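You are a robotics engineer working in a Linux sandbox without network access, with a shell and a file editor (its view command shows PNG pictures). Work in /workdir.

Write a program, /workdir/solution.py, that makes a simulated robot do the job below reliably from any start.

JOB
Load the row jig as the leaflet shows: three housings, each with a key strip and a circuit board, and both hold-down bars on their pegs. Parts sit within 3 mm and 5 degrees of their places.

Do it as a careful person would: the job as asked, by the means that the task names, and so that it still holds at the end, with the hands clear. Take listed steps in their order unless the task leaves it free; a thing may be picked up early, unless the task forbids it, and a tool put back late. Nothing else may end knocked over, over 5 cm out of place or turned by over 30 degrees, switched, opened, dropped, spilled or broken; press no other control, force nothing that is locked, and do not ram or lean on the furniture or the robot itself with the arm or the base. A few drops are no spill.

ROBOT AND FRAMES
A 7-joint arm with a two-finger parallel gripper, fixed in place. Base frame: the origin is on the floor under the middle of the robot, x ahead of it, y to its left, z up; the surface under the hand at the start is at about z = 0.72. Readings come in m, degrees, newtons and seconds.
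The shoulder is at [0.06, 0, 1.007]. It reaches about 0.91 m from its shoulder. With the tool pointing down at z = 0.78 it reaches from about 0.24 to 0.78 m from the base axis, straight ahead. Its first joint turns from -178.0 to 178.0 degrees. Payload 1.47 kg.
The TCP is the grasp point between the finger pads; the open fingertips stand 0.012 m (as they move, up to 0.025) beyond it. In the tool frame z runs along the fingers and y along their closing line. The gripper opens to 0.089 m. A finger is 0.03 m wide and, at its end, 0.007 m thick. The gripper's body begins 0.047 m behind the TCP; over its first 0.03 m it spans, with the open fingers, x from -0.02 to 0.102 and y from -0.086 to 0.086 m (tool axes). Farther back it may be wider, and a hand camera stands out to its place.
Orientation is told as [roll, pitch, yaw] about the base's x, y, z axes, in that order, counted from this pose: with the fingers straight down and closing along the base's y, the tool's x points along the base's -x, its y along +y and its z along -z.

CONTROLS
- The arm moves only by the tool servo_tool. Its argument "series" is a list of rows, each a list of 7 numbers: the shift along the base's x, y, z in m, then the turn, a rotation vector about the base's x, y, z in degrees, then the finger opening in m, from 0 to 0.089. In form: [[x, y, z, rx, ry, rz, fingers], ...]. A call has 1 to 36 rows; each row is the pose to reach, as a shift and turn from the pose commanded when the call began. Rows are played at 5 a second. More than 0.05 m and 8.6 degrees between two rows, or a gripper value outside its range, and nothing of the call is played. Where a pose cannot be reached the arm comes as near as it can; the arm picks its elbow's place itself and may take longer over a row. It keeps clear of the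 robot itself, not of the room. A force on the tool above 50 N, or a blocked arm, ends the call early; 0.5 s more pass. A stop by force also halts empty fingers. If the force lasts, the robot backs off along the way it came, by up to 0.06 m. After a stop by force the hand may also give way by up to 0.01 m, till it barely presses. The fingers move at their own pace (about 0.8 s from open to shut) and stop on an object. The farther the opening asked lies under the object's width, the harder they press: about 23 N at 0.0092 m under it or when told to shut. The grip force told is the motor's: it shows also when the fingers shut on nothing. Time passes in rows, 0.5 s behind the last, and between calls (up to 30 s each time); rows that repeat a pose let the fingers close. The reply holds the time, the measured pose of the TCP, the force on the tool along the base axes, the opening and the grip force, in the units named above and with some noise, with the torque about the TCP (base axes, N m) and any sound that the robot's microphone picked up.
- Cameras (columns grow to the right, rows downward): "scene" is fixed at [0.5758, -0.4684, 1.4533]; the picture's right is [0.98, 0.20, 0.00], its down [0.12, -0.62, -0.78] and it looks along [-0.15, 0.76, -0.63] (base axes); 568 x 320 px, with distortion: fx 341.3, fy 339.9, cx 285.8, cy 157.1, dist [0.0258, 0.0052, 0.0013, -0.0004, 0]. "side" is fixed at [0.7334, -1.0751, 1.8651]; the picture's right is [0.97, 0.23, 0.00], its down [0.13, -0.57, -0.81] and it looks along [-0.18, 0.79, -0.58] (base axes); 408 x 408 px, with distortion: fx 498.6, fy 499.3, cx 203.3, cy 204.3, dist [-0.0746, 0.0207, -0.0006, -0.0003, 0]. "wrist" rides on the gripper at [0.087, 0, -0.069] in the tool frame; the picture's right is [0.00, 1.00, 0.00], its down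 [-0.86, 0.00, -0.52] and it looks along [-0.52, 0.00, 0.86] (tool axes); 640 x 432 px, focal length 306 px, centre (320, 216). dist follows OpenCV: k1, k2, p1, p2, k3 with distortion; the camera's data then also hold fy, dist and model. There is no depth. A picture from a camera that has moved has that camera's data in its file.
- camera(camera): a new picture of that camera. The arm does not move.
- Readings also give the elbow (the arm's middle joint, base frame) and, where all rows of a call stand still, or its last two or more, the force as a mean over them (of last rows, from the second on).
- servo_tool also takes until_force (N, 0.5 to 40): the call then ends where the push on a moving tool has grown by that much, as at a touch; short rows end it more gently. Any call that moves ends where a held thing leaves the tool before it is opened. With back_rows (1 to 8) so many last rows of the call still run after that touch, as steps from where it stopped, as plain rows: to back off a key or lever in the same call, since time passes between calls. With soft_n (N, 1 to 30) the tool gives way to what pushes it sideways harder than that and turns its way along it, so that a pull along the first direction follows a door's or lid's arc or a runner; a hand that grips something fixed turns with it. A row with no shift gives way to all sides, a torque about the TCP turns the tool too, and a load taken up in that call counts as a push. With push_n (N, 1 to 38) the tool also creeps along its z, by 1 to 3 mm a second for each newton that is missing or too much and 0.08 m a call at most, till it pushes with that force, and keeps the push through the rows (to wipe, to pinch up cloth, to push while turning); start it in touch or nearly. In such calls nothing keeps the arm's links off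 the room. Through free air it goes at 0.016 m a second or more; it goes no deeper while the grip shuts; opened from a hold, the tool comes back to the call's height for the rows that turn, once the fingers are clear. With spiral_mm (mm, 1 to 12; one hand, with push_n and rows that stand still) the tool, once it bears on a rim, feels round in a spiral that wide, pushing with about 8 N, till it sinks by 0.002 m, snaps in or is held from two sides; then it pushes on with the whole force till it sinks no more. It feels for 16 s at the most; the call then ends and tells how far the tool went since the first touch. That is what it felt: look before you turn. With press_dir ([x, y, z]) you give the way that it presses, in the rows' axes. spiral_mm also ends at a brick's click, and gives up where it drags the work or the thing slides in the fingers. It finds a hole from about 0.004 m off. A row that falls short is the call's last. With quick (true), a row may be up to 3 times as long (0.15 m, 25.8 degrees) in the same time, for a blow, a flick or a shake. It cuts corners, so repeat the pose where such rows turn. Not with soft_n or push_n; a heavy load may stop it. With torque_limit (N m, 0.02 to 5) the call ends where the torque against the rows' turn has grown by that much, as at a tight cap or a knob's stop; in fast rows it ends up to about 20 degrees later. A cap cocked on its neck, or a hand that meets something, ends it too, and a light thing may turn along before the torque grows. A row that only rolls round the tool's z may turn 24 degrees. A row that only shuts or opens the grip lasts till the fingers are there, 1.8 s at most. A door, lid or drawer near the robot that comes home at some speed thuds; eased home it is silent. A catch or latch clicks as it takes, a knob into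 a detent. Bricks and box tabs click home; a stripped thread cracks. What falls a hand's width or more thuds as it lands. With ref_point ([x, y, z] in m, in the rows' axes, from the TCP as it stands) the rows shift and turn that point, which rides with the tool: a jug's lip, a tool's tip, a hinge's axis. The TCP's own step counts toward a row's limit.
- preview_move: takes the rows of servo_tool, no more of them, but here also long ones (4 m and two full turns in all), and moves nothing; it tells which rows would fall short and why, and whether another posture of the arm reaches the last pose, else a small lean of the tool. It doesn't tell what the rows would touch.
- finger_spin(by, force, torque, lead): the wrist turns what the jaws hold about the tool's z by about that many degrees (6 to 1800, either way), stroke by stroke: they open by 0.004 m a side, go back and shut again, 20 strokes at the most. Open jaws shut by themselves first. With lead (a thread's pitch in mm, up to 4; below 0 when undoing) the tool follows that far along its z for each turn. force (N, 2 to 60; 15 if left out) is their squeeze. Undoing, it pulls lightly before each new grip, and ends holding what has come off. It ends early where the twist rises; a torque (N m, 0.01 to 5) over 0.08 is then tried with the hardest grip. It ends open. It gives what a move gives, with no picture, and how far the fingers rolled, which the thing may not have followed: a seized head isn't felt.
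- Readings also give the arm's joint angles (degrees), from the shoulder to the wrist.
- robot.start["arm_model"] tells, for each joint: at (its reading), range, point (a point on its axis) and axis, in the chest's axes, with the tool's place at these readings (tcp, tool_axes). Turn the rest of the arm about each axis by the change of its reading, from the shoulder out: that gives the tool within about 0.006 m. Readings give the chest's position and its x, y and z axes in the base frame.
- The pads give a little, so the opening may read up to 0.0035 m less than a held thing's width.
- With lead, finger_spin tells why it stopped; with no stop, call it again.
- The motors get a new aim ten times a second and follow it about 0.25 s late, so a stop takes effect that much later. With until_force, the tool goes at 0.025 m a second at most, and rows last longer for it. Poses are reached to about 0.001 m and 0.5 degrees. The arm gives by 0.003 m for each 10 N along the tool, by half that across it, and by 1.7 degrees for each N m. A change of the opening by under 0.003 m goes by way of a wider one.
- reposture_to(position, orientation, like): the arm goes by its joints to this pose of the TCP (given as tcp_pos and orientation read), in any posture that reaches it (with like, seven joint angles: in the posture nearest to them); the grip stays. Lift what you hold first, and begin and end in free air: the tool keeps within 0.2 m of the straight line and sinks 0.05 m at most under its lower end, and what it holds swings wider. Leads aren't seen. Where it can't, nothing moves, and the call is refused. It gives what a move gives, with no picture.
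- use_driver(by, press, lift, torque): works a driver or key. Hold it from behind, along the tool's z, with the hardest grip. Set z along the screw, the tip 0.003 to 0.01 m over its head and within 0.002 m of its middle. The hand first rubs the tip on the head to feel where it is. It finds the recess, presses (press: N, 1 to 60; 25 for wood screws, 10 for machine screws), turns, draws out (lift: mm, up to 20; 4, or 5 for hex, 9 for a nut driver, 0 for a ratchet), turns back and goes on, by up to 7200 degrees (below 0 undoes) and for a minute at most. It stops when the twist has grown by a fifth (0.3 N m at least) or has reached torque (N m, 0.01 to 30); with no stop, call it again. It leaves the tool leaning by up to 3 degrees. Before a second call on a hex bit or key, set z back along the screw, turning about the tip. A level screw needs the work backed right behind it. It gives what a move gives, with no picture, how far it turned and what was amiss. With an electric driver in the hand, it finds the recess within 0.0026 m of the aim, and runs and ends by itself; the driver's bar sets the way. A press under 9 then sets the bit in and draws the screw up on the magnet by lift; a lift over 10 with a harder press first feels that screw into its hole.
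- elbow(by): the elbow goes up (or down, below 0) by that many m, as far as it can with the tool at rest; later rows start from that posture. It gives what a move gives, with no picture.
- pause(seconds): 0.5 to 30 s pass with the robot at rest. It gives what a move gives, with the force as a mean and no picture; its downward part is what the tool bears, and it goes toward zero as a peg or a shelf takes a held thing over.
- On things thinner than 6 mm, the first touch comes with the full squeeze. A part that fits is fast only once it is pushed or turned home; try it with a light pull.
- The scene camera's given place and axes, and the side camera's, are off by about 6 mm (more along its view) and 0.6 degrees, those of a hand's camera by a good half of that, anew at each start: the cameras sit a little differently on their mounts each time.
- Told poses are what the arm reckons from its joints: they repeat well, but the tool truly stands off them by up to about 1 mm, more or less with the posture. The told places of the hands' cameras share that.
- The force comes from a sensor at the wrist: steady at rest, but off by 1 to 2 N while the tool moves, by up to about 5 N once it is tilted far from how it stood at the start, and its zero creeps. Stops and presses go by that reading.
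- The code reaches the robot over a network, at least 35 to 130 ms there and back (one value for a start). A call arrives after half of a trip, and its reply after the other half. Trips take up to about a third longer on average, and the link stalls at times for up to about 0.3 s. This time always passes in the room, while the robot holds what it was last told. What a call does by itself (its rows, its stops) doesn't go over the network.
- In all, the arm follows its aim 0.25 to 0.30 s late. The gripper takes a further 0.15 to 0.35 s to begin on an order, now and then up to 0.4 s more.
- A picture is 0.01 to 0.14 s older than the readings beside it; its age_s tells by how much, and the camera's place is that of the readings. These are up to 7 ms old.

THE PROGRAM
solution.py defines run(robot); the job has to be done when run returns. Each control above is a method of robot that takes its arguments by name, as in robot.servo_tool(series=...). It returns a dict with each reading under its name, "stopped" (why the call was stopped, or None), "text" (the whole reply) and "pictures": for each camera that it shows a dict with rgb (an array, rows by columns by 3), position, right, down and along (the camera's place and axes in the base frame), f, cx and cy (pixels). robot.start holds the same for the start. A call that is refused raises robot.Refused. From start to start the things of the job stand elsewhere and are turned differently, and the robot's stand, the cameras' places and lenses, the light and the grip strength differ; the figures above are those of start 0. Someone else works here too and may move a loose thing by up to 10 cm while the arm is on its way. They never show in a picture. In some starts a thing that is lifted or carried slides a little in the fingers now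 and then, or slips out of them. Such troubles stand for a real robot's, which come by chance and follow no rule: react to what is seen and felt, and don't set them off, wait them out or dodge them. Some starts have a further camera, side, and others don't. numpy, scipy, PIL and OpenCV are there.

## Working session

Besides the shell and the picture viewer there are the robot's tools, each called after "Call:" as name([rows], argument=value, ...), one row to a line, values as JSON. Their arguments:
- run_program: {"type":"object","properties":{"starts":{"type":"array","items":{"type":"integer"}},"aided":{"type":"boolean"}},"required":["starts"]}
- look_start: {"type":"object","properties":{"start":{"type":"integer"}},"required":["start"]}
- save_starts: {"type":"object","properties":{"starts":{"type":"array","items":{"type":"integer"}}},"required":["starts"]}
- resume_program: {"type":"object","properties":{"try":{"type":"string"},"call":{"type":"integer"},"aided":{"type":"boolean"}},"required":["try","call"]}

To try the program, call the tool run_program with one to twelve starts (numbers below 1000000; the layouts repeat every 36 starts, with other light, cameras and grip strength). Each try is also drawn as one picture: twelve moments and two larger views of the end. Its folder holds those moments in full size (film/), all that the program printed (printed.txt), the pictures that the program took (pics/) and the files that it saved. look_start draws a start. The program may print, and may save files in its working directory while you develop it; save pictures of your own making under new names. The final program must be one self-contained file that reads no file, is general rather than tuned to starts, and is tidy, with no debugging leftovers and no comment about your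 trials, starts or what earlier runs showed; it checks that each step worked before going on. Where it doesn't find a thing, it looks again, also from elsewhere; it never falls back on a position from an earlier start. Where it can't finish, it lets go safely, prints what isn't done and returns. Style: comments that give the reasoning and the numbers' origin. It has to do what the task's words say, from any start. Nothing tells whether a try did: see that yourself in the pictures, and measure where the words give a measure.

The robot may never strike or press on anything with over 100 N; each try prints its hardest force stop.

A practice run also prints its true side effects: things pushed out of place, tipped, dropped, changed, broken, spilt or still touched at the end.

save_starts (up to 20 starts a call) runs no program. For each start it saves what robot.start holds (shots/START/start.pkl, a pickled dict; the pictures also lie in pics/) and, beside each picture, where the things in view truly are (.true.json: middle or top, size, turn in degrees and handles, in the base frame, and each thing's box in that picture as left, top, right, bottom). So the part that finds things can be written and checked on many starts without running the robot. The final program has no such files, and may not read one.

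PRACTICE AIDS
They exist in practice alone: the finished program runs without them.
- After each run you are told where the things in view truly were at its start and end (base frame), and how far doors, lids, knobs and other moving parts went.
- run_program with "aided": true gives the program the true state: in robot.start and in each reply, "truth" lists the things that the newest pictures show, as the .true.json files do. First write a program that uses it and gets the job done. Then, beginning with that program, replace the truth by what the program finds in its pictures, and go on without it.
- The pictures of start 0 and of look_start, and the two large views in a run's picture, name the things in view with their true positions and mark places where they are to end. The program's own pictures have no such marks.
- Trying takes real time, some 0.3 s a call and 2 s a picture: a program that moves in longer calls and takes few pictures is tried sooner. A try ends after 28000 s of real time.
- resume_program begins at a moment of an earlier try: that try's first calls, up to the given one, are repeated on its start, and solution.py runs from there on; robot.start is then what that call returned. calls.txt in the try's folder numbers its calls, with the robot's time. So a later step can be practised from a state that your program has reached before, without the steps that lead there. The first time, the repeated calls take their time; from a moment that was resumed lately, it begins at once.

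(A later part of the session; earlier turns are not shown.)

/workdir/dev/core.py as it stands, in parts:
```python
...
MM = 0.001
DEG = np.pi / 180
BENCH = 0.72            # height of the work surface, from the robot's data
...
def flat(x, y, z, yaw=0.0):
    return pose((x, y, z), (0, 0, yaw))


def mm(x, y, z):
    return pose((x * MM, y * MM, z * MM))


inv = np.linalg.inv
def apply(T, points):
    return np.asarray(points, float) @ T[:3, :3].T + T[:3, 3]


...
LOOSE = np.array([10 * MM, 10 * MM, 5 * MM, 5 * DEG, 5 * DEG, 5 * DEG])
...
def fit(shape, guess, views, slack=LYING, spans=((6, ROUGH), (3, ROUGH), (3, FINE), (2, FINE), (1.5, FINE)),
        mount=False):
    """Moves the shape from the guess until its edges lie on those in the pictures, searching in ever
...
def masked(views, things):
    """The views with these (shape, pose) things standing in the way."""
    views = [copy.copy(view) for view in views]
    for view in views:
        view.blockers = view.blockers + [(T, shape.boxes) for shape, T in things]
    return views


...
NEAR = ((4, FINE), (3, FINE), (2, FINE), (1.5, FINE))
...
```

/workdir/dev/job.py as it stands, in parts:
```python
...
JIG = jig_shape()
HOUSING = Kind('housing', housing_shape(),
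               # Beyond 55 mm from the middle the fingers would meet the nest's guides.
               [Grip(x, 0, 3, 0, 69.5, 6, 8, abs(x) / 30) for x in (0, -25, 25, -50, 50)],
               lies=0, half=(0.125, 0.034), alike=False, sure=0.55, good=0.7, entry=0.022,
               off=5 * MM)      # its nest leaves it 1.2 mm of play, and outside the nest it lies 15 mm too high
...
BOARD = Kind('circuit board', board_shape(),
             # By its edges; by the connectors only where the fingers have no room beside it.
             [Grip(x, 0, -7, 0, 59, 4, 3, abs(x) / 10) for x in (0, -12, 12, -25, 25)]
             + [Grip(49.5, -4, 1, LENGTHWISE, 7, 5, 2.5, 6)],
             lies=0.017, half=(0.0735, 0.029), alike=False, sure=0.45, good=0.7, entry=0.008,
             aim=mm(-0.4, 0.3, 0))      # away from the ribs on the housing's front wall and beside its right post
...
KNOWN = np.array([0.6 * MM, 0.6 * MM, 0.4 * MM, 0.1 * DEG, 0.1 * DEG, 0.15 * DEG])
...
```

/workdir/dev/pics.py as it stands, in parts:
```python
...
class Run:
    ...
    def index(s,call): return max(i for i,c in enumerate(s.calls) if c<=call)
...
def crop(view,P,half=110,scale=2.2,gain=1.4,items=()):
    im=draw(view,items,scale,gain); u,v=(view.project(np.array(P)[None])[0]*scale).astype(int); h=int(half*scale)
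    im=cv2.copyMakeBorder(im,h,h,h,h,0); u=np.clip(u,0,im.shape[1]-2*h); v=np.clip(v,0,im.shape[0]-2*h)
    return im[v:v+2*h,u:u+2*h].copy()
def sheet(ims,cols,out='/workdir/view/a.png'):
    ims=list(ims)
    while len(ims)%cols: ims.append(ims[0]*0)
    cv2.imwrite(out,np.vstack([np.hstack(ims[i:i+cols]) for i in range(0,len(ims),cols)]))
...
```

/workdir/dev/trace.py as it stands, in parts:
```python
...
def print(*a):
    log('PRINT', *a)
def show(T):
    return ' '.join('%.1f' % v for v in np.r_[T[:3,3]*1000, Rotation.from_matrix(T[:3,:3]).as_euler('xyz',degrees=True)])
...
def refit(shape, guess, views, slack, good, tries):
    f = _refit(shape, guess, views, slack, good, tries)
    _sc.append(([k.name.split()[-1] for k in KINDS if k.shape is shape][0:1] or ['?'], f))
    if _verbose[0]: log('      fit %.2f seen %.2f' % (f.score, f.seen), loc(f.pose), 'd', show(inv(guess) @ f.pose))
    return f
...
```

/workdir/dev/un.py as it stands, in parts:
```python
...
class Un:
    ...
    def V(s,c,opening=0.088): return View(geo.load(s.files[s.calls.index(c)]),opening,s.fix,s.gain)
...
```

View /workdir/runs/058_start400/film.png

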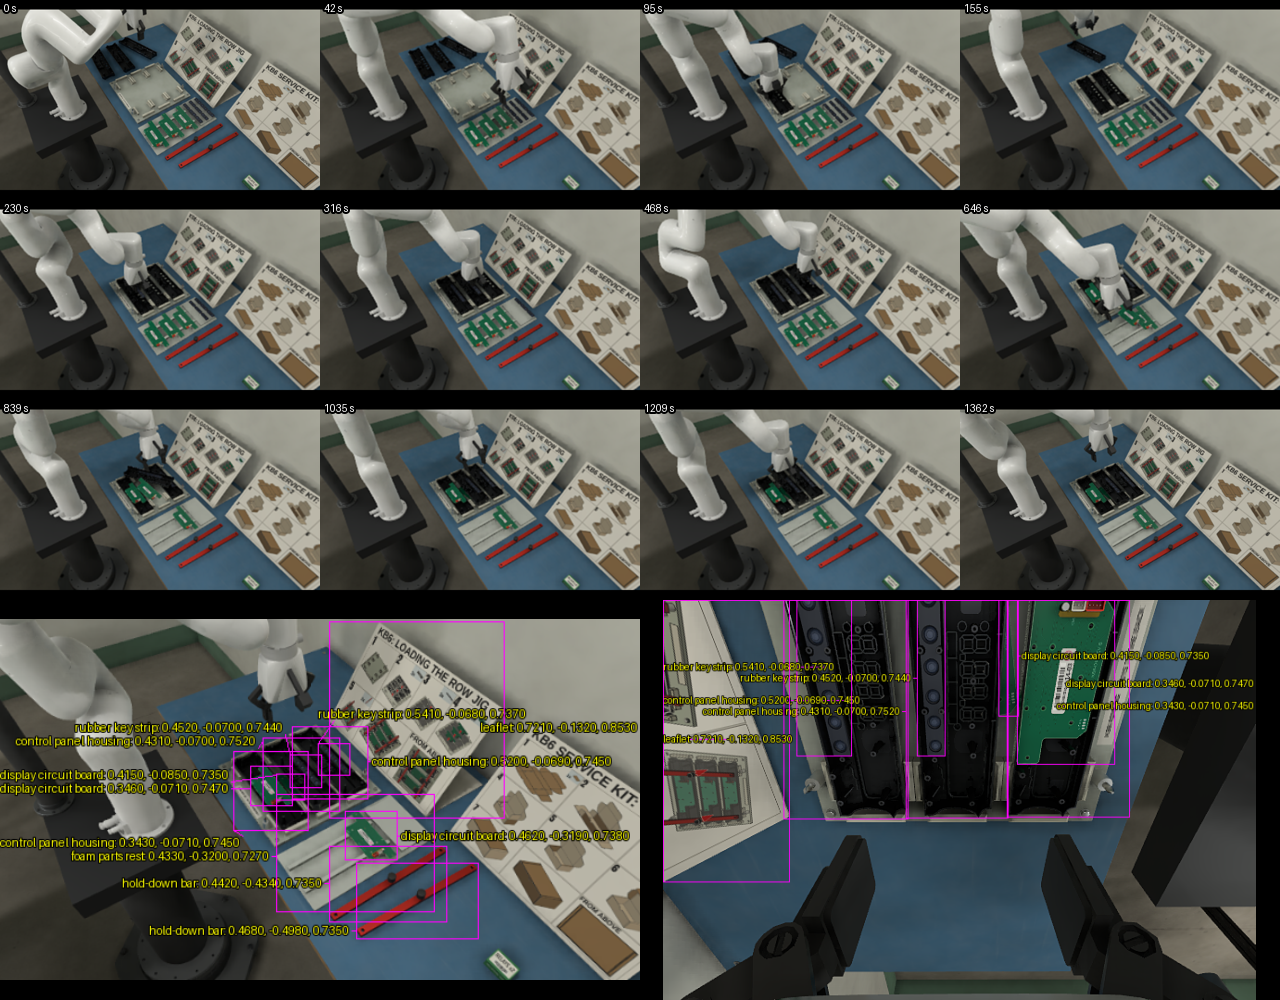

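```bash
cd /workdir && cat dev/un.py; cat dev/trace.py; ls runs/058_start400 | head; ls runs/058_start400/pics | wc -l; head -c 1500 runs/058_start400/calls.txt; grep -n -i "force" runs/058_start400/calls.txt | grep -v until_force | head
```

```text
# helpers for a run without trace
from pics import *
class Un:
    def __init__(s,name,J):
        s.d=f'/workdir/runs/{name}'
        L=[l.split() for l in open(s.d+'/calls.txt')]
        s.calls=[int(l[0]) for l in L if l[-1]=='camera']; s.time={int(l[0]):float(l[1]) for l in L}
        s.files=[f[:-4] for f in sorted(glob.glob(s.d+'/pics/*_wrist.png'),key=lambda f:int(f.split('/')[-1].split('_')[0]))][1:]
        s.fix,s.gain=np.eye(4),np.ones(3)
        views=[s.V(c) for c in s.calls[:5]]
        b=fit(JIG,J,views,LYING,((12,ROUGH),)+FAR,mount=True); s.J=b.pose; s.fix=inv(views[0].told)@views[0].camera
        plate = apply(s.J, np.array(list(product(range(-50, 51, 10), range(-50, 101, 10), [10]))) * MM)
        s.gain = 170 / np.median(sample(views[0].rgb, views[0].project(plate)[None])[0], 0)
    def V(s,c,opening=0.088): return View(geo.load(s.files[s.calls.index(c)]),opening,s.fix,s.gain)
    def list(s,a,b):
        for c in s.calls:
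            if a<=c<=b: print(c,s.time[c],show(inv(s.J)@s.V(c).tool@DOWN))


# ======== dev tracing ========
import builtins, pickle, time as _time
_calls = [0]
_job = [None]
def log(*a):
    with open('log.txt', 'a') as f: f.write('[%d] ' % _calls[0] + ' '.join(map(str, a)) + '\n')
def print(*a):
    log('PRINT', *a)
def show(T):
    return ' '.join('%.1f' % v for v in np.r_[T[:3,3]*1000, Rotation.from_matrix(T[:3,:3]).as_euler('xyz',degrees=True)])
def loc(T):
    j = _job[0].jig
    return '(' + show(T if j is None else inv(j) @ T) + ')'
def wrapm(cls, name, before=None, after=None):
    f = getattr(cls, name)
    def g(self, *a, **k):
        t = _time.process_time()
        if before: before(self, *a, **k)
        r = f(self, *a, **k)
        if after: after(self, r, _time.process_time() - t, *a, **k)
        return r
    setattr(cls, name, g)
_last = [None]
def _note(self, r, t, reply):
    _last[0] = reply
    if reply['stopped']: log('    STOP', reply['stopped'][:70], 'F', reply['contact_force'], 'g', reply['opening'], 'J', reply['joint angles'])
wrapm(Arm, 'note', after=_note)
class _R:
    def __init__(self, r): self._r = r; self.start = r.start; self.Refused = r.Refused
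    def __getattr__(self, n):
        f = getattr(self._r, n)
        def g(**k):
            _calls[0] += 1
            r = f(**k)
            if n == 'elbow': log('    elbow J3', _last[0]['joint angles'][2], '->', r['joint angles'][2], r['stopped'])
            if n == 'camera':
                _pics.append(dict(call=_calls[0], opening=_job[0].arm.opening, truth=r.get('truth')))
            return r
        return g
_pics = []
def _state(self):
    return dict(jig=self.jig, fix=self.arm.fix, gain=self.arm.gain, parts=[(p.kind.name, p.pose, p.seat, p.doubt) for p in self.parts],
                homes=[(k.name, T) for k, T in self.homes], held=self.held, width=self.width, call=_calls[0], npic=len(_pics))
_states = []
wrapm(Arm, 'swing', before=lambda s, T: log('    swing', 'J', s.joints.tolist()))
wrapm(Job, 'find_jig', after=lambda s, r, t: log('jig', r, r and show(s.jig), 'fix', show(s.arm.fix), s.arm.gain.round(2), 'cpu %.1f' % t))
def _scan0(s, kind, views, centre, half, heights, count):
    _states.append(dict(_state(s), what='scan', kind=kind.name, n=len(views), centre=centre, half=half, heights=heights))
def _scan(s, r, t, kind, views, centre, *a):
    log('  scan', kind.name, 'cpu %.1f' % t, [loc(p.pose) for p in s.parts if p.kind is kind and not p.seat])
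wrapm(Job, 'scan', _scan0, _scan)
_refit = refit
_verbose = [False]
def refit(shape, guess, views, slack, good, tries):
    f = _refit(shape, guess, views, slack, good, tries)
    _sc.append(([k.name.split()[-1] for k in KINDS if k.shape is shape][0:1] or ['?'], f))
    if _verbose[0]: log('      fit %.2f seen %.2f' % (f.score, f.seen), loc(f.pose), 'd', show(inv(guess) @ f.pose))
    return f
def _on(*a, **k): _verbose[0] = True
def _off(*a, **k): _verbose[0] = False
for _n in ('recheck', 'pick'): wrapm(Job, _n, _on)
wrapm(Job, 'scan', _off)
wrapm(Job, 'recheck', before=lambda s, p: log('  recheck', p.kind.name, loc(p.pose)))
wrapm(Job, 'inspect', before=_off)
_sc=[]
def _insp(s, r, t, *a):
    log('  inspect', ' '.join('%s%s:%.2f/%.1f' % (k[0][0:2], show(inv(s.jig) @ f.pose).split()[1], f.score, f.seen) for k, f in _sc), 'LOST' * any(p.seat is None and p in s._seated for p in s.parts))
wrapm(Job, 'inspect', lambda s, *a: (_sc.clear(), setattr(s, '_seated', [p for p in s.parts if p.seat])), _insp)
wrapm(Job, 'sweep', before=lambda s, k, repeat: log('sweep', repeat > 0))
def _fill0(s, seat, near):
    log('FILL', seat.name, 't', _last[0]['time_s']); _states.append(dict(_state(s), what='fill', seat=seat.name))
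wrapm(Job, 'fill', _fill0, lambda s, r, t, seat, near: s.part_in(seat.name) and log('DONE', seat.name, show(inv(s.place_of(seat)) @ s.part_in(seat.name).pose)))
def _pick0(s, p, place): _states.append(dict(_state(s), what='pick'))
wrapm(Job, 'pick', _pick0)
wrapm(Job, 'choose_grip', after=lambda s, r, t, p, place: log('  grip', loc(p.pose), tuple(r[0])[:3], 'L' * (r[0].yaw > 0), r[0].rolls or '', show(r[1] @ DOWN), 'short %.1f' % (r[2] * 1000), 'stretch %.3f' % stretch(p.pose @ r[1])))
def _watch0(s, p): _verbose[0] = False; s._h = s.held
def _watch(s, r, t, p): log('    watch', bool(r), loc(p.pose), 'slide', show(inv(s._h) @ s.held), 'g', s.arm.opening, 'J3,7', s.arm.joints[[2, 6]].tolist())
wrapm(Job, 'watch', _watch0, _watch)
wrapm(Job, 'put', after=lambda s, r, t, p, seat: log('  put', r, show(inv(s.place_of(seat)) @ p.pose)))
wrapm(Job, 'lay_aside', before=lambda s, p: log('  LAY ASIDE'))
wrapm(Job, 'turn_back', before=lambda s, p: log('  TURN from', '%.0f to %.0f' % (roll_of(p.pose) / DEG, least_roll(inv(s.held)) / DEG), 'g', s.width), after=lambda s, r, t, p: log('    turned', loc(p.pose), s.arm.joints.tolist()))
wrapm(Job, 'rub_home', before=lambda s, p, seat: (_on(), log('  RUB', show(inv(s.place_of(seat)) @ p.pose))))
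_run = run
def run(robot):
    init = Job.__init__
    def i(self, r): init(self, r); _job[0] = self
    Job.__init__ = i
    try:
        _run(_R(robot))
    finally:
        log('end t', _last[0]['time_s'], 'cpu %.0f' % _time.process_time())
        builtins.print([l for l in open('log.txt') if 'PRINT' in l][-1:])
        pickle.dump(dict(states=_states, pics=_pics, end=_state(_job[0])), open('trace.pkl', 'wb'))
wrapm(Job, 'draw_nearer', before=lambda s, p: log('  DRAW', loc(p.pose)), after=lambda s, r, t, p: log('    drawn, tool', loc(s.arm.tool @ DOWN), 'stretch %.3f' % stretch(s.arm.tool), 'cpu %.1f' % t))
calls.txt
film
film.png
pics
printed.txt
solution.py
566
1 1.7 s elbow
2 7.9 s servo_tool
3 8.0 s camera
4 11.9 s servo_tool
5 11.9 s camera
6 15.7 s servo_tool
7 15.8 s camera
8 18.6 s servo_tool
9 18.8 s camera
10 22.6 s servo_tool
11 22.8 s camera
12 26.6 s servo_tool
13 26.6 s camera
14 29.1 s servo_tool
15 29.1 s camera
16 31.6 s servo_tool
17 31.6 s camera
18 32.6 s elbow
19 35.0 s servo_tool
20 35.1 s camera
21 36.0 s elbow
22 42.0 s servo_tool
23 42.1 s camera
24 44.6 s servo_tool
25 44.6 s camera
26 65.3 s servo_tool
27 65.4 s camera
28 68.0 s servo_tool
29 70.2 s servo_tool
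30 71.4 s servo_tool
31 73.0 s servo_tool
32 73.1 s camera
33 77.3 s servo_tool
34 77.4 s camera
35 78.7 s servo_tool
36 79.9 s servo_tool
37 81.1 s servo_tool
38 82.3 s servo_tool
39 83.5 s servo_tool
40 84.7 s servo_tool
41 85.9 s servo_tool
42 87.3 s servo_tool
43 88.5 s servo_tool
44 89.7 s servo_tool
45 90.9 s servo_tool
46 91.0 s camera
47 93.6 s servo_tool
48 93.7 s camera
49 95.1 s servo_tool
50 96.7 s servo_tool
51 97.8 s servo_tool
52 98.9 s servo_tool
53 101.3 s servo_tool
54 101.3 s camera
55 102.2 s elbow
56 104.2 s servo_tool
57 104.3 s camera
58 105.2 s elbow
59 107.2 s servo_tool
60 107.3 s camera
61 108.7 s elbow
62 111.7 s servo_tool
63 111.7 s camera
64 114.4 s servo_tool
65 116.6 s servo_tool
66 117.8 s servo_tool
67 119.4 s servo_tool
68 119.5 s camera
69 124.1 s servo_tool
70 124.2 s camera
71 125.5 s servo_tool
72 126.7 s servo_tool
73 127.9 s servo_tool
74 129.1 s servo_tool
75 129.2 s camera
76 131.9 s servo_tool
77 132.0 s cam
```

```bash
cd /workdir/dev && cat pics.py | head -60; cat > sheet.py <<'EOF'
import sys,glob,cv2,numpy as np
run,a,b,out=sys.argv[1],float(sys.argv[2]),float(sys.argv[3]),sys.argv[4]
cols=int(sys.argv[5]) if len(sys.argv)>5 else 5
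d=f'/workdir/runs/{run}'
L=[l.split() for l in open(d+'/calls.txt')]
cams=[(int(l[0]),float(l[1])) for l in L if l[-1]=='camera']
files=sorted(glob.glob(d+'/pics/*_wrist.png'),key=lambda f:int(f.split('/')[-1].split('_')[0]))[1:]
ims=[]
w=1600//cols; h=w*432//640
for (c,t),f in zip(cams,files):
    if a<=t<=b:
        im=cv2.resize(cv2.imread(f),(w,h),interpolation=cv2.INTER_AREA)
        cv2.putText(im,f'{c} {t:.0f}s',(4,16),0,0.55,(0,255,255),2); ims.append(im)
while len(ims)%cols: ims.append(np.zeros_like(ims[0]))
cv2.imwrite(out,np.vstack([np.hstack(ims[i:i+cols]) for i in range(0,len(ims),cols)]))
print(len(ims))
EOF
python3 sheet.py 058_start400 610 800 /tmp/s1.png 6
```

```text
# helpers: the views of a traced run
import glob,pickle,sys
sys.path.insert(0,'/workdir/dev')
exec(open('/workdir/dev/core.py').read()+open('/workdir/dev/arm.py').read()+open('/workdir/dev/job.py').read())
import geo
np.set_printoptions(suppress=True,linewidth=200)
def show(T): return np.r_[T[:3,3]*1000, Rotation.from_matrix(T[:3,:3]).as_euler('xyz',degrees=True)].round(1)
class Run:
    def __init__(s,name):
        s.d=glob.glob(f'/workdir/runs/{name}')[0]; s.t=pickle.load(open(s.d+'/trace.pkl','rb'))
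        s.files=[f[:-4] for f in sorted(glob.glob(s.d+'/pics/*_wrist.png'),key=lambda f:int(f.split('/')[-1].split('_')[0]))]
        s.files=s.files[len(s.files)-len(s.t['pics']):]
        s.calls=[p['call'] for p in s.t['pics']]; e=s.t['end']; s.J,s.fix,s.gain=e['jig'],e['fix'],e['gain']
    def index(s,call): return max(i for i,c in enumerate(s.calls) if c<=call)
    def view(s,i): return View(geo.load(s.files[i]),s.t['pics'][i]['opening'],s.fix,s.gain)
    def views(s,call,n=1): i=s.index(call); return [s.view(k) for k in range(i-n+1,i+1)]
def draw(view, items, scale=2, gain=1.0):
    im=np.clip(view.rgb*gain,0,255).astype(np.uint8)[...,::-1]
    im=cv2.resize(im,None,fx=scale,fy=scale,interpolation=cv2.INTER_CUBIC)
    for shape,T in items:
        pts,normal,found,clear,_=match_edges(shape,T,view,1.5,FINE)
        for p,n,f,c in zip(view.project(apply(T,pts)),normal,found,clear):
            ok=c>0.3 and np.linalg.norm(p-f)<1
            q=(p+0.5)*scale-0.5; t=np.array([-n[1],n[0]])*2.5
            cv2.line(im,tuple(np.int32((q-t)*16)),tuple(np.int32((q+t)*16)),(0,255,255) if ok else (255,0,255),1,cv2.LINE_AA,4)
    return im
def crop(view,P,half=110,scale=2.2,gain=1.4,items=()):
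    im=draw(view,items,scale,gain); u,v=(view.project(np.array(P)[None])[0]*scale).astype(int); h=int(half*scale)
    im=cv2.copyMakeBorder(im,h,h,h,h,0); u=np.clip(u,0,im.shape[1]-2*h); v=np.clip(v,0,im.shape[0]-2*h)
    return im[v:v+2*h,u:u+2*h].copy()
def sheet(ims,cols,out='/workdir/view/a.png'):
    ims=list(ims)
    while len(ims)%cols: ims.append(ims[0]*0)
    cv2.imwrite(out,np.vstack([np.hstack(ims[i:i+cols]) for i in range(0,len(ims),cols)]))
if __name__=='__main__':
    # pics.py run:call[:u,v] ...
    ims=[]
    for a in sys.argv[1:]:
        a=a.split(':'); r=Run(a[0]); v=r.views(int(a[1]))[0]
        im=crop(v,apply(r.J,np.array([*map(float,a[2].split(',')),20])*MM)) if len(a)>2 else draw(v,[],0.8,1.25)
        cv2.putText(im,':'.join(a[:2]),(5,15),0,0.5,(0,255,255),1); ims.append(im)
    sheet(ims,min(3,len(ims)))
def near(run,calls,u,v,n=2,half=75,scale=2.6,gain=1.4,z=20):
    r=Run(run); P=apply(r.J,np.array([u,v,z])*MM); out=[]
    c=[(np.linalg.norm(r.view(i).camera[:3,3]-P),i) for i,k in enumerate(r.calls) if calls[0]<=k<=calls[1] and r.view(i).shows(P[None],40)[0]]
    for d,i in sorted(c)[:n]:
        im=crop(r.view(i),P,half=half,scale=scale,gain=gain); cv2.putText(im,f'{run}:{r.calls[i]}',(5,15),0,0.5,(0,255,255),1); out.append(im)
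    return out
30
```

View /tmp/s1.png

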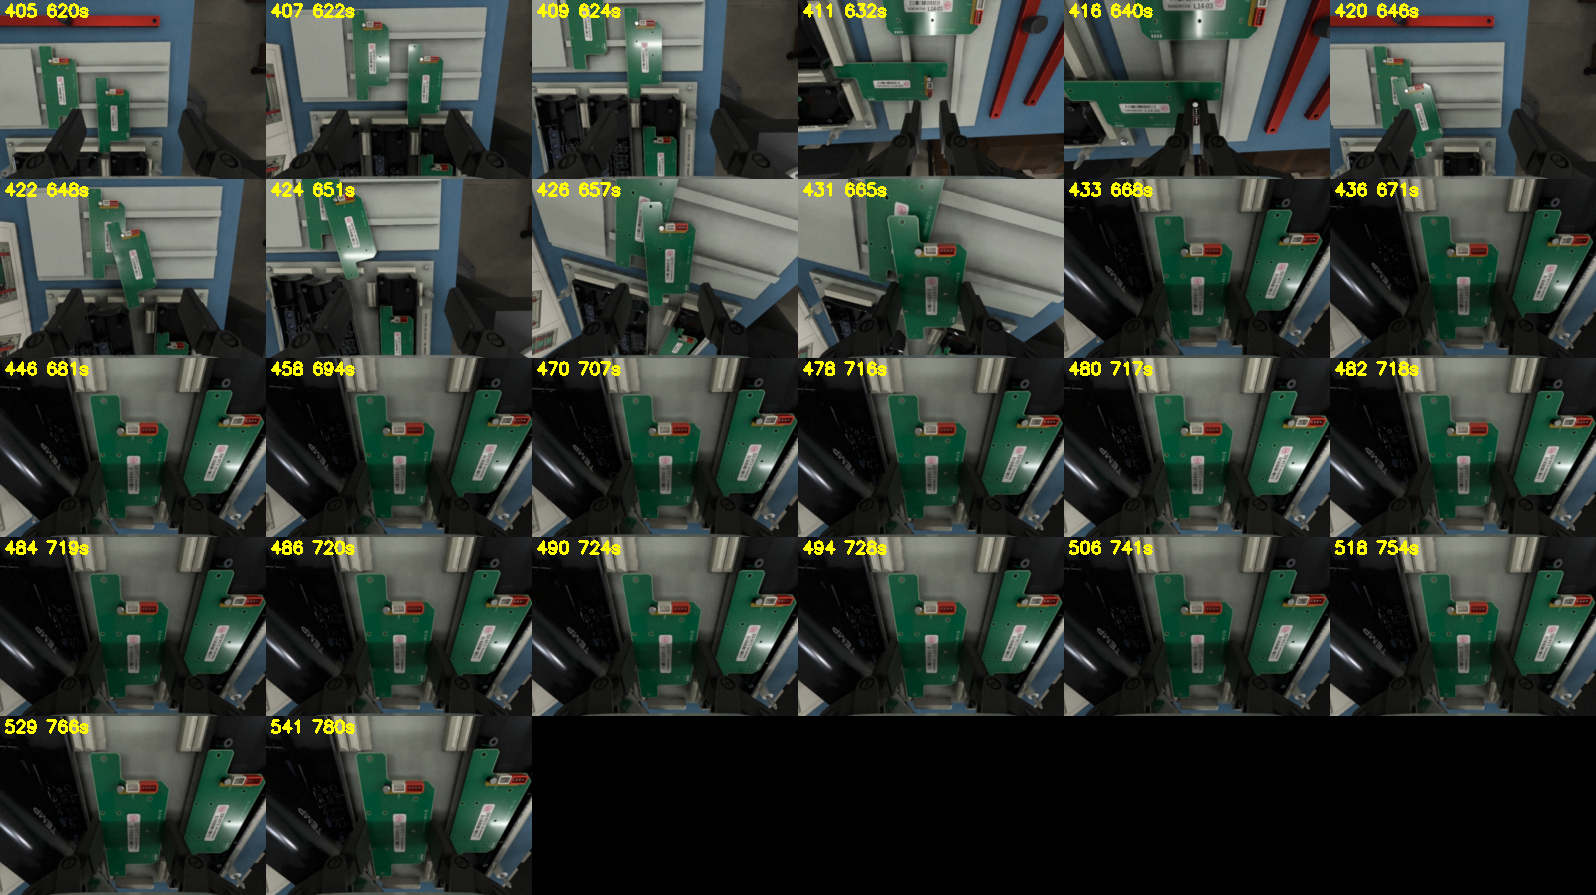

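```bash
cd /workdir/dev && python3 sheet.py 058_start400 622 666 /tmp/s1.png 3; sed -n '395,440p' ../runs/058_start400/calls.txt | tr '\n' ';'; python3 sheet.py 058_start400 540 621 /tmp/s2.png 5
```

```text
9
395 604.0 s camera;396 607.1 s elbow;397 609.0 s servo_tool;398 609.0 s camera;399 611.8 s servo_tool;400 613.5 s servo_tool;401 614.9 s servo_tool;402 616.9 s servo_tool;403 618.1 s servo_tool;404 620.1 s servo_tool;405 620.2 s camera;406 622.2 s servo_tool;407 622.2 s camera;408 624.3 s servo_tool;409 624.3 s camera;410 631.9 s servo_tool;411 632.0 s camera;412 634.8 s servo_tool;413 636.6 s servo_tool;414 638.0 s servo_tool;415 639.6 s servo_tool;416 639.7 s camera;417 641.7 s servo_tool;418 642.5 s servo_tool;419 646.4 s servo_tool;420 646.4 s camera;421 648.4 s servo_tool;422 648.5 s camera;423 650.5 s servo_tool;424 650.6 s camera;425 657.3 s servo_tool;426 657.4 s camera;427 660.2 s servo_tool;428 661.9 s servo_tool;429 663.2 s servo_tool;430 664.8 s servo_tool;431 664.8 s camera;432 668.3 s servo_tool;433 668.4 s camera;434 669.5 s servo_tool;435 670.8 s servo_tool;436 670.8 s camera;437 671.9 s servo_tool;438 673.1 s servo_tool;439 674.3 s servo_tool;440 675.5 s servo_tool;15
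```

View /tmp/s1.png

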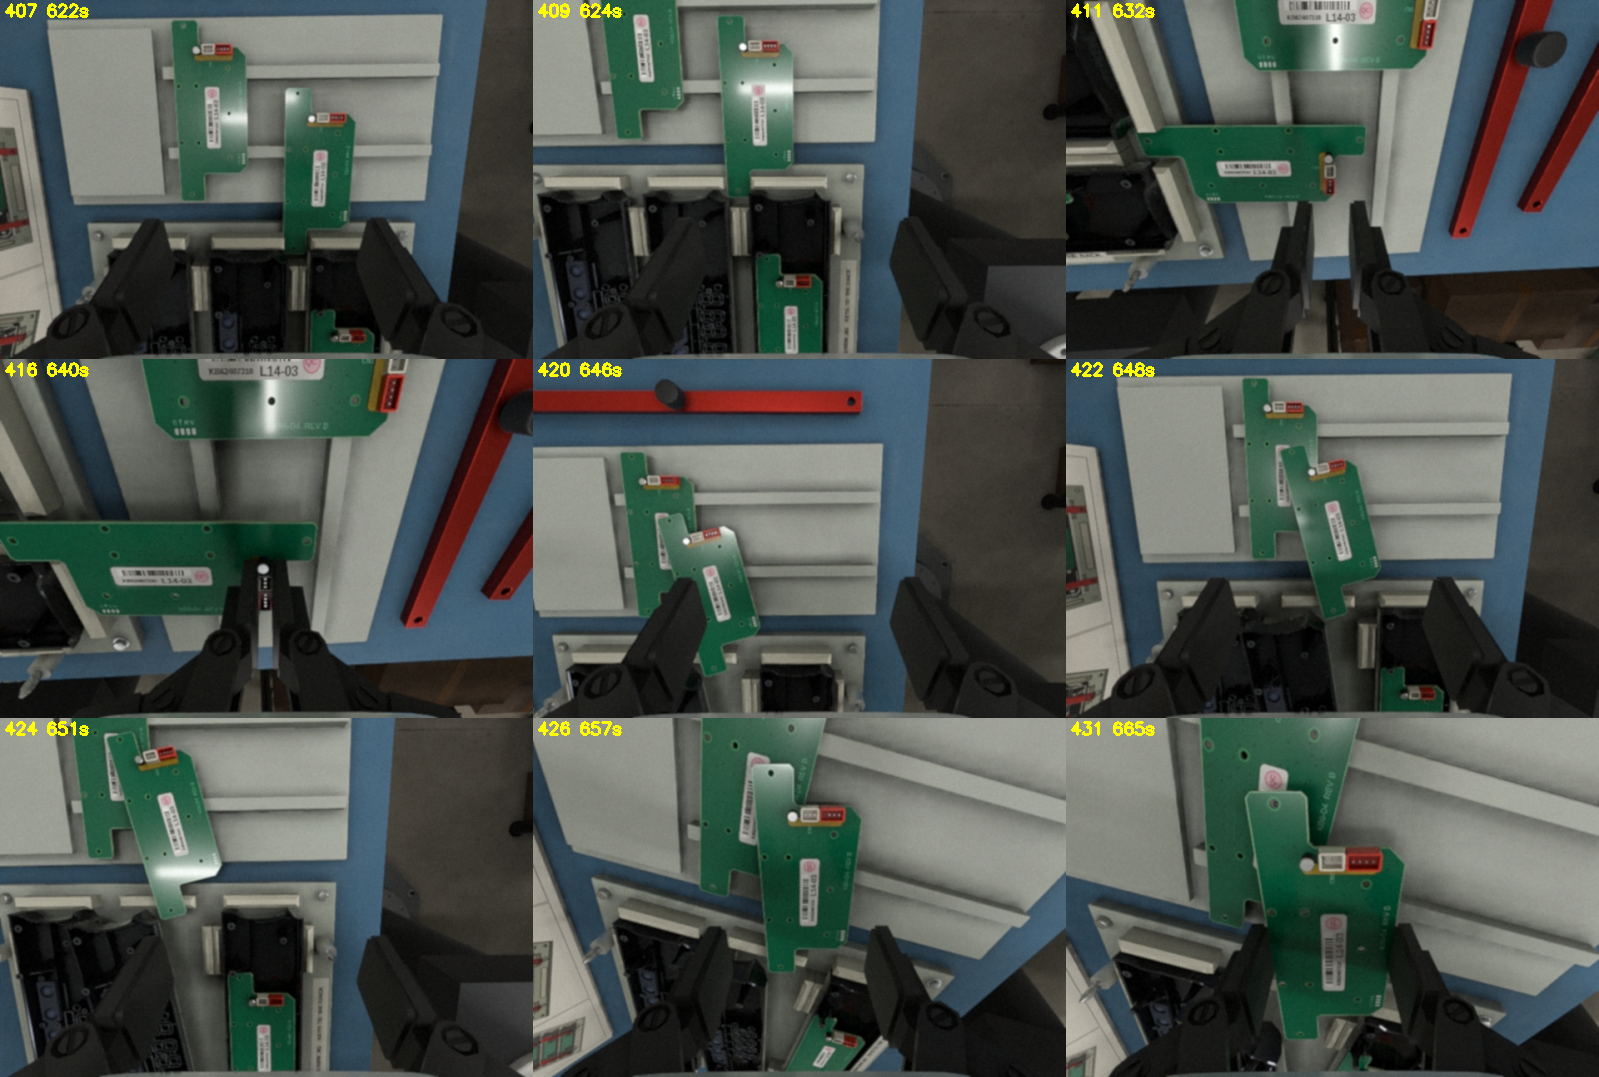

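View /tmp/s2.png

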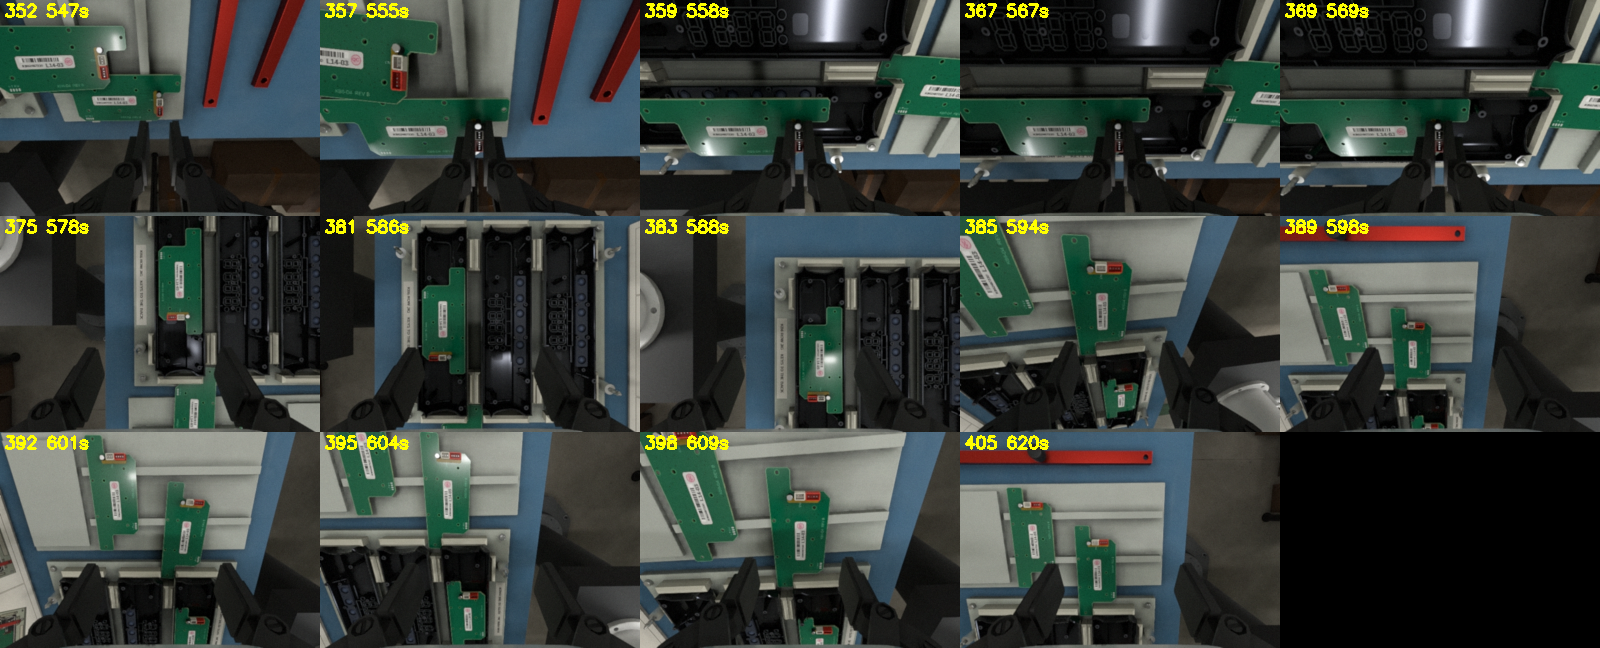

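```bash
cd /workdir/dev && python3 sheet.py 058_start412 480 700 /tmp/s1.png 8; grep -c camera ../runs/058_start412/calls.txt
```

```text
40
329
```

View /tmp/s1.png

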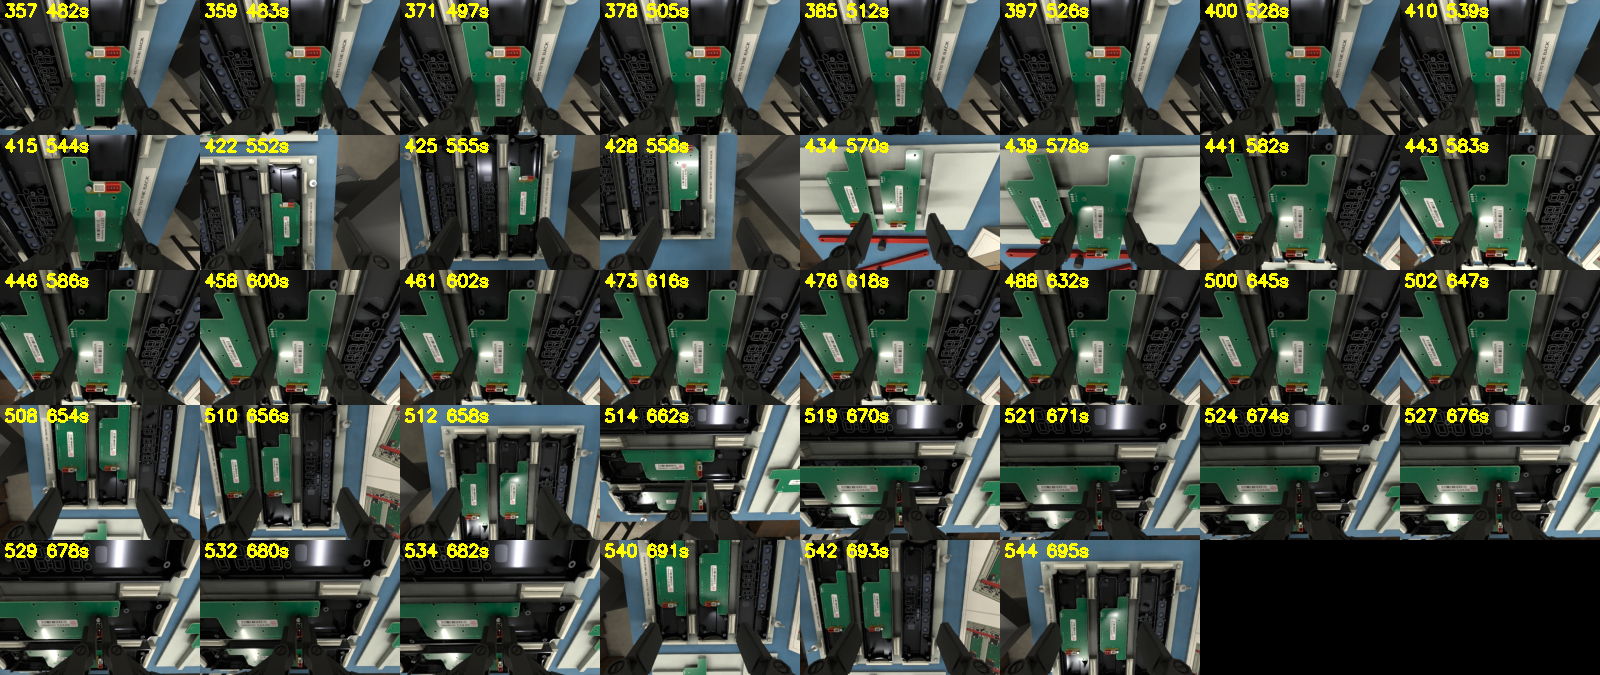

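```bash
cd /workdir/dev && cat > a412.py <<'EOF'
from un import *
u=Un('058_start412',flat(0.319,0.362,BENCH,-45*DEG))
print('J',show(u.J),'fix',show(u.fix))
# triples of look_round after a put
cs=u.calls
i=0
while i<len(cs)-2:
    if cs[i]>500 and all(u.V(c).tool[2,3]>0.84 for c in cs[i:i+3]):
        vs=[u.V(c) for c in cs[i:i+3]]
        seen=fit(JIG,u.J,vs,2*KNOWN,NEAR)
        for v in vs: v.camera=u.J@inv(seen.pose)@v.camera
        b=refit(BOARD.shape,u.J@mm(0,1.4,26.2),vs,LOOSE,0.7,3)
        h=refit(HOUSING.shape,u.J@mm(0,0,10.2),masked(vs,[(BOARD.shape,b.pose)]),LOOSE,0.7,3)
        print(cs[i],u.time[cs[i]],'board',show(inv(u.J)@b.pose),'%.2f'%b.score,'housing',show(inv(u.J)@h.pose),'%.2f'%h.score, 'jig %.2f'%seen.score, show(inv(u.J)@seen.pose)[:3])
        i+=3
    else: i+=1
EOF
python3 a412.py
```

```text
J [319.2 362.1 720.3   0.1  -0.1 -45. ] fix [ 1.7  5.2  4.5 -0.1 -0.3  0.4]
508 653.7 board [-1.6  1.  26.6  0.6 -0.   0.2] 0.73 housing [-0.9  0.5  9.8  1.  -0.1  0.1] 0.70 jig 0.83 [-0.  -0.3  0.1]
540 690.7 board [-1.   4.6 26.8  2.2 -0.2  0.1] 0.75 housing [-1.2  1.   9.7  1.3 -0.1  0.1] 0.73 jig 0.83 [ 0.3 -0.3  0. ]
605 761.3 board [-1.3  1.5 26.4  0.7  0.3 -0.2] 0.72 housing [-0.9  1.4  9.6  1.8 -0.1 -0.1] 0.68 jig 0.80 [ 0.1 -0.5  0.1]
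677 848.9 board [-2.7  2.4 26.7 -5.8  0.  -0.4] 0.72 housing [-1.3  0.4  9.5  1.   0.2 -0.2] 0.62 jig 0.75 [-0.1  0.7  0.2]
683 855.4 board [-2.5  3.1 25.7 -0.3 -0.2 -0.4] 0.77 housing [-1.   0.7  9.4  0.6 -0.1 -0. ] 0.67 jig 0.77 [-0.   0.3  0.4]
690 863.0 board [-2.8  3.1 25.9 -0.  -0.3 -0.4] 0.78 housing [-1.1  0.8  9.6  0.3  0.1 -0. ] 0.65 jig 0.80 [-0.   0.1  0.3]
738 915.9 board [-1.3  3.8 26.8 -2.9 -0.2 -0.2] 0.72 housing [-0.9  1.2  9.7  1.1 -0.2  0. ] 0.76 jig 0.81 [ 0.1 -0.4  0.1]
787 971.4 board [-1.1  3.6 26.4 -1.  -0.7  0.1] 0.74 housing [-1.1  1.2  9.6  1.1 -0.1  0. ] 0.73 jig 0.83 [ 0.3 -0.4 -0. ]
812 1002.6 board [-1.3  5.  26.3  2.3 -0.4  0.1] 0.76 housing [-1.1  1.3  9.4  1.1 -0.3 -0. ] 0.75 jig 0.79 [ 0.3 -0.5 -0.1]
839 1035.6 board [-0.4  5.  26.7  1.7 -0.3 -0.1] 0.75 housing [-1.1  1.5  9.6  1.4 -0.2 -0. ] 0.73 jig 0.82 [ 0.2 -0.4 -0.2]
898 1100.9 board [-2.3  3.  28.4 -7.6 -0.1  0.4] 0.72 housing [-1.   1.5  9.3  1.5 -0.2 -0.1] 0.68 jig 0.76 [ 0.1 -0.6 -0.3]
952 1159.5 board [-0.4  5.  26.7  2.1 -0.4 -0. ] 0.74 housing [-0.9  1.1  9.7  0.7 -0.3 -0. ] 0.75 jig 0.80 [ 0.1 -0.5 -0.3]
1031 1245.2 board [-1.7  3.6 25.6 -0.3 -0.5 -0.1] 0.80 housing [-0.9  1.3  9.6  1.1 -0.2 -0. ] 0.74 jig 0.79 [ 0.1 -0.5 -0.1]
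1074 1294.3 board [-0.3  4.9 26.6  1.6 -0.2  0. ] 0.75 housing [-0.8  1.2  9.6  0.9 -0.2  0. ] 0.75 jig 0.82 [ 0.2 -0.4 -0. ]
1113 1339.2 board [-0.2  2.1 26.6  1.5  0.1  0.2] 0.67 housing [-0.9  1.3  9.7  1.  -0.2 -0. ] 0.71 jig 0.83 [ 0.3 -0.5 -0.1]
1142 1373.9 board [-0.8  5.  26.7  1.8 -0.4  0. ] 0.78 housing [-0.8  1.2  9.5  0.8 -0.2 -0. ] 0.74 jig 0.84 [ 0.4 -0.4 -0.3]
1176 1413.2 board [-0.2  2.  26.   1.3 -0.7 -0.3] 0.65 housing [-0.8  1.3  9.3  1.  -0.3 -0. ] 0.68 jig 0.77 [ 0.3 -0.5 -0.2]
```

```bash
cd /workdir/dev && cat > a412b.py <<'EOF'
from un import *
u=Un('058_start412',flat(0.319,0.362,BENCH,-45*DEG))
cs=u.calls
print(cs[-12:])
for c0 in (508,540,605,1113,1142,1176,cs[-3]):
    i=cs.index(c0)
    vs=[u.V(c) for c in cs[i:i+3]]
    seen=fit(JIG,u.J,vs,2*KNOWN,NEAR)
    for v in vs: v.camera=u.J@inv(seen.pose)@v.camera
    for y in (1.4,3,5,7):
        b=fit(BOARD.shape,u.J@mm(-1,y,26.2),vs,LOOSE,NEAR)
        print(c0,y,'board',show(inv(u.J)@b.pose),'%.2f'%b.score)
ims=[]
for c in (510,542,607,cs[-2]):
    v=u.V(c)
    ims.append(crop(v,apply(u.J,np.array([0,0,26])*MM),half=110,scale=3.5,gain=1.3))
sheet(ims,2,'/tmp/s1.png')
EOF
python3 a412b.py
```

```text
[1169, 1176, 1179, 1182, 1185, 1190, 1192, 1197, 1203, 1207, 1209, 1211]
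508 1.4 board [-1.6  1.  26.5  0.5 -0.1  0.2] 0.73
508 3 board [-2.8  2.6 26.  -0.1 -0.3  0.2] 0.86
508 5 board [-1.6  4.  26.5  1.1 -0.1  0.1] 0.77
508 7 board [-1.6  4.  26.5  1.1 -0.2  0.1] 0.76
540 1.4 board [-1.   1.8 27.   1.6  0.1  0.2] 0.61
540 3 board [-2.2  3.5 26.1  0.9 -0.3  0.1] 0.76
540 5 board [-1.   4.6 26.8  2.2 -0.2  0.1] 0.75
540 7 board [-1.   4.6 26.8  2.3 -0.2  0.1] 0.75
605 1.4 board [-1.3  1.5 26.4  0.7  0.3 -0.2] 0.72
605 3 board [-2.4  3.1 25.6 -0.  -0.3 -0.3] 0.85
605 5 board [-1.2  4.5 26.1  1.1 -0.2 -0.3] 0.78
605 7 board [-1.2  4.5 26.1  1.1 -0.2 -0.3] 0.78
1113 1.4 board [-0.2  2.1 26.6  1.5  0.1  0.2] 0.67
1113 3 board [-1.4  3.8 26.   0.3 -0.5  0.1] 0.83
1113 5 board [-0.2  5.  26.6  1.7 -0.3  0.1] 0.75
1113 7 board [-0.2  5.  26.6  1.7 -0.3  0. ] 0.75
1142 1.4 board [-0.6  2.3 26.7  1.4  0.2  0. ] 0.66
1142 3 board [-1.8  4.1 27.3 -4.  -0.   0. ] 0.63
1142 5 board [-0.8  5.  26.8  1.9 -0.3  0. ] 0.78
1142 7 board [-0.8  5.  26.8  2.  -0.3  0. ] 0.78
1176 1.4 board [-0.2  2.  26.   1.2 -0.7 -0.2] 0.65
1176 3 board [-1.1  3.8 26.1 -2.3 -0.8 -0.1] 0.74
1176 5 board [-0.2  4.9 26.2  1.8 -0.7 -0.3] 0.68
1176 7 board [-0.2  4.9 26.1  1.6 -0.6 -0.2] 0.71
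1207 1.4 board [ 0.2  0.1 25.3  0.8  1.5 -0.9] 0.30
1207 3 board [-0.3  2.2 24.7 -2.   1.4 -0.5] 0.40
1207 5 board [-0.7  3.3 25.2  0.1  0.8 -0.5] 0.39
1207 7 board [-0.5  3.5 25.5  0.   0.7  0.3] 0.27
```

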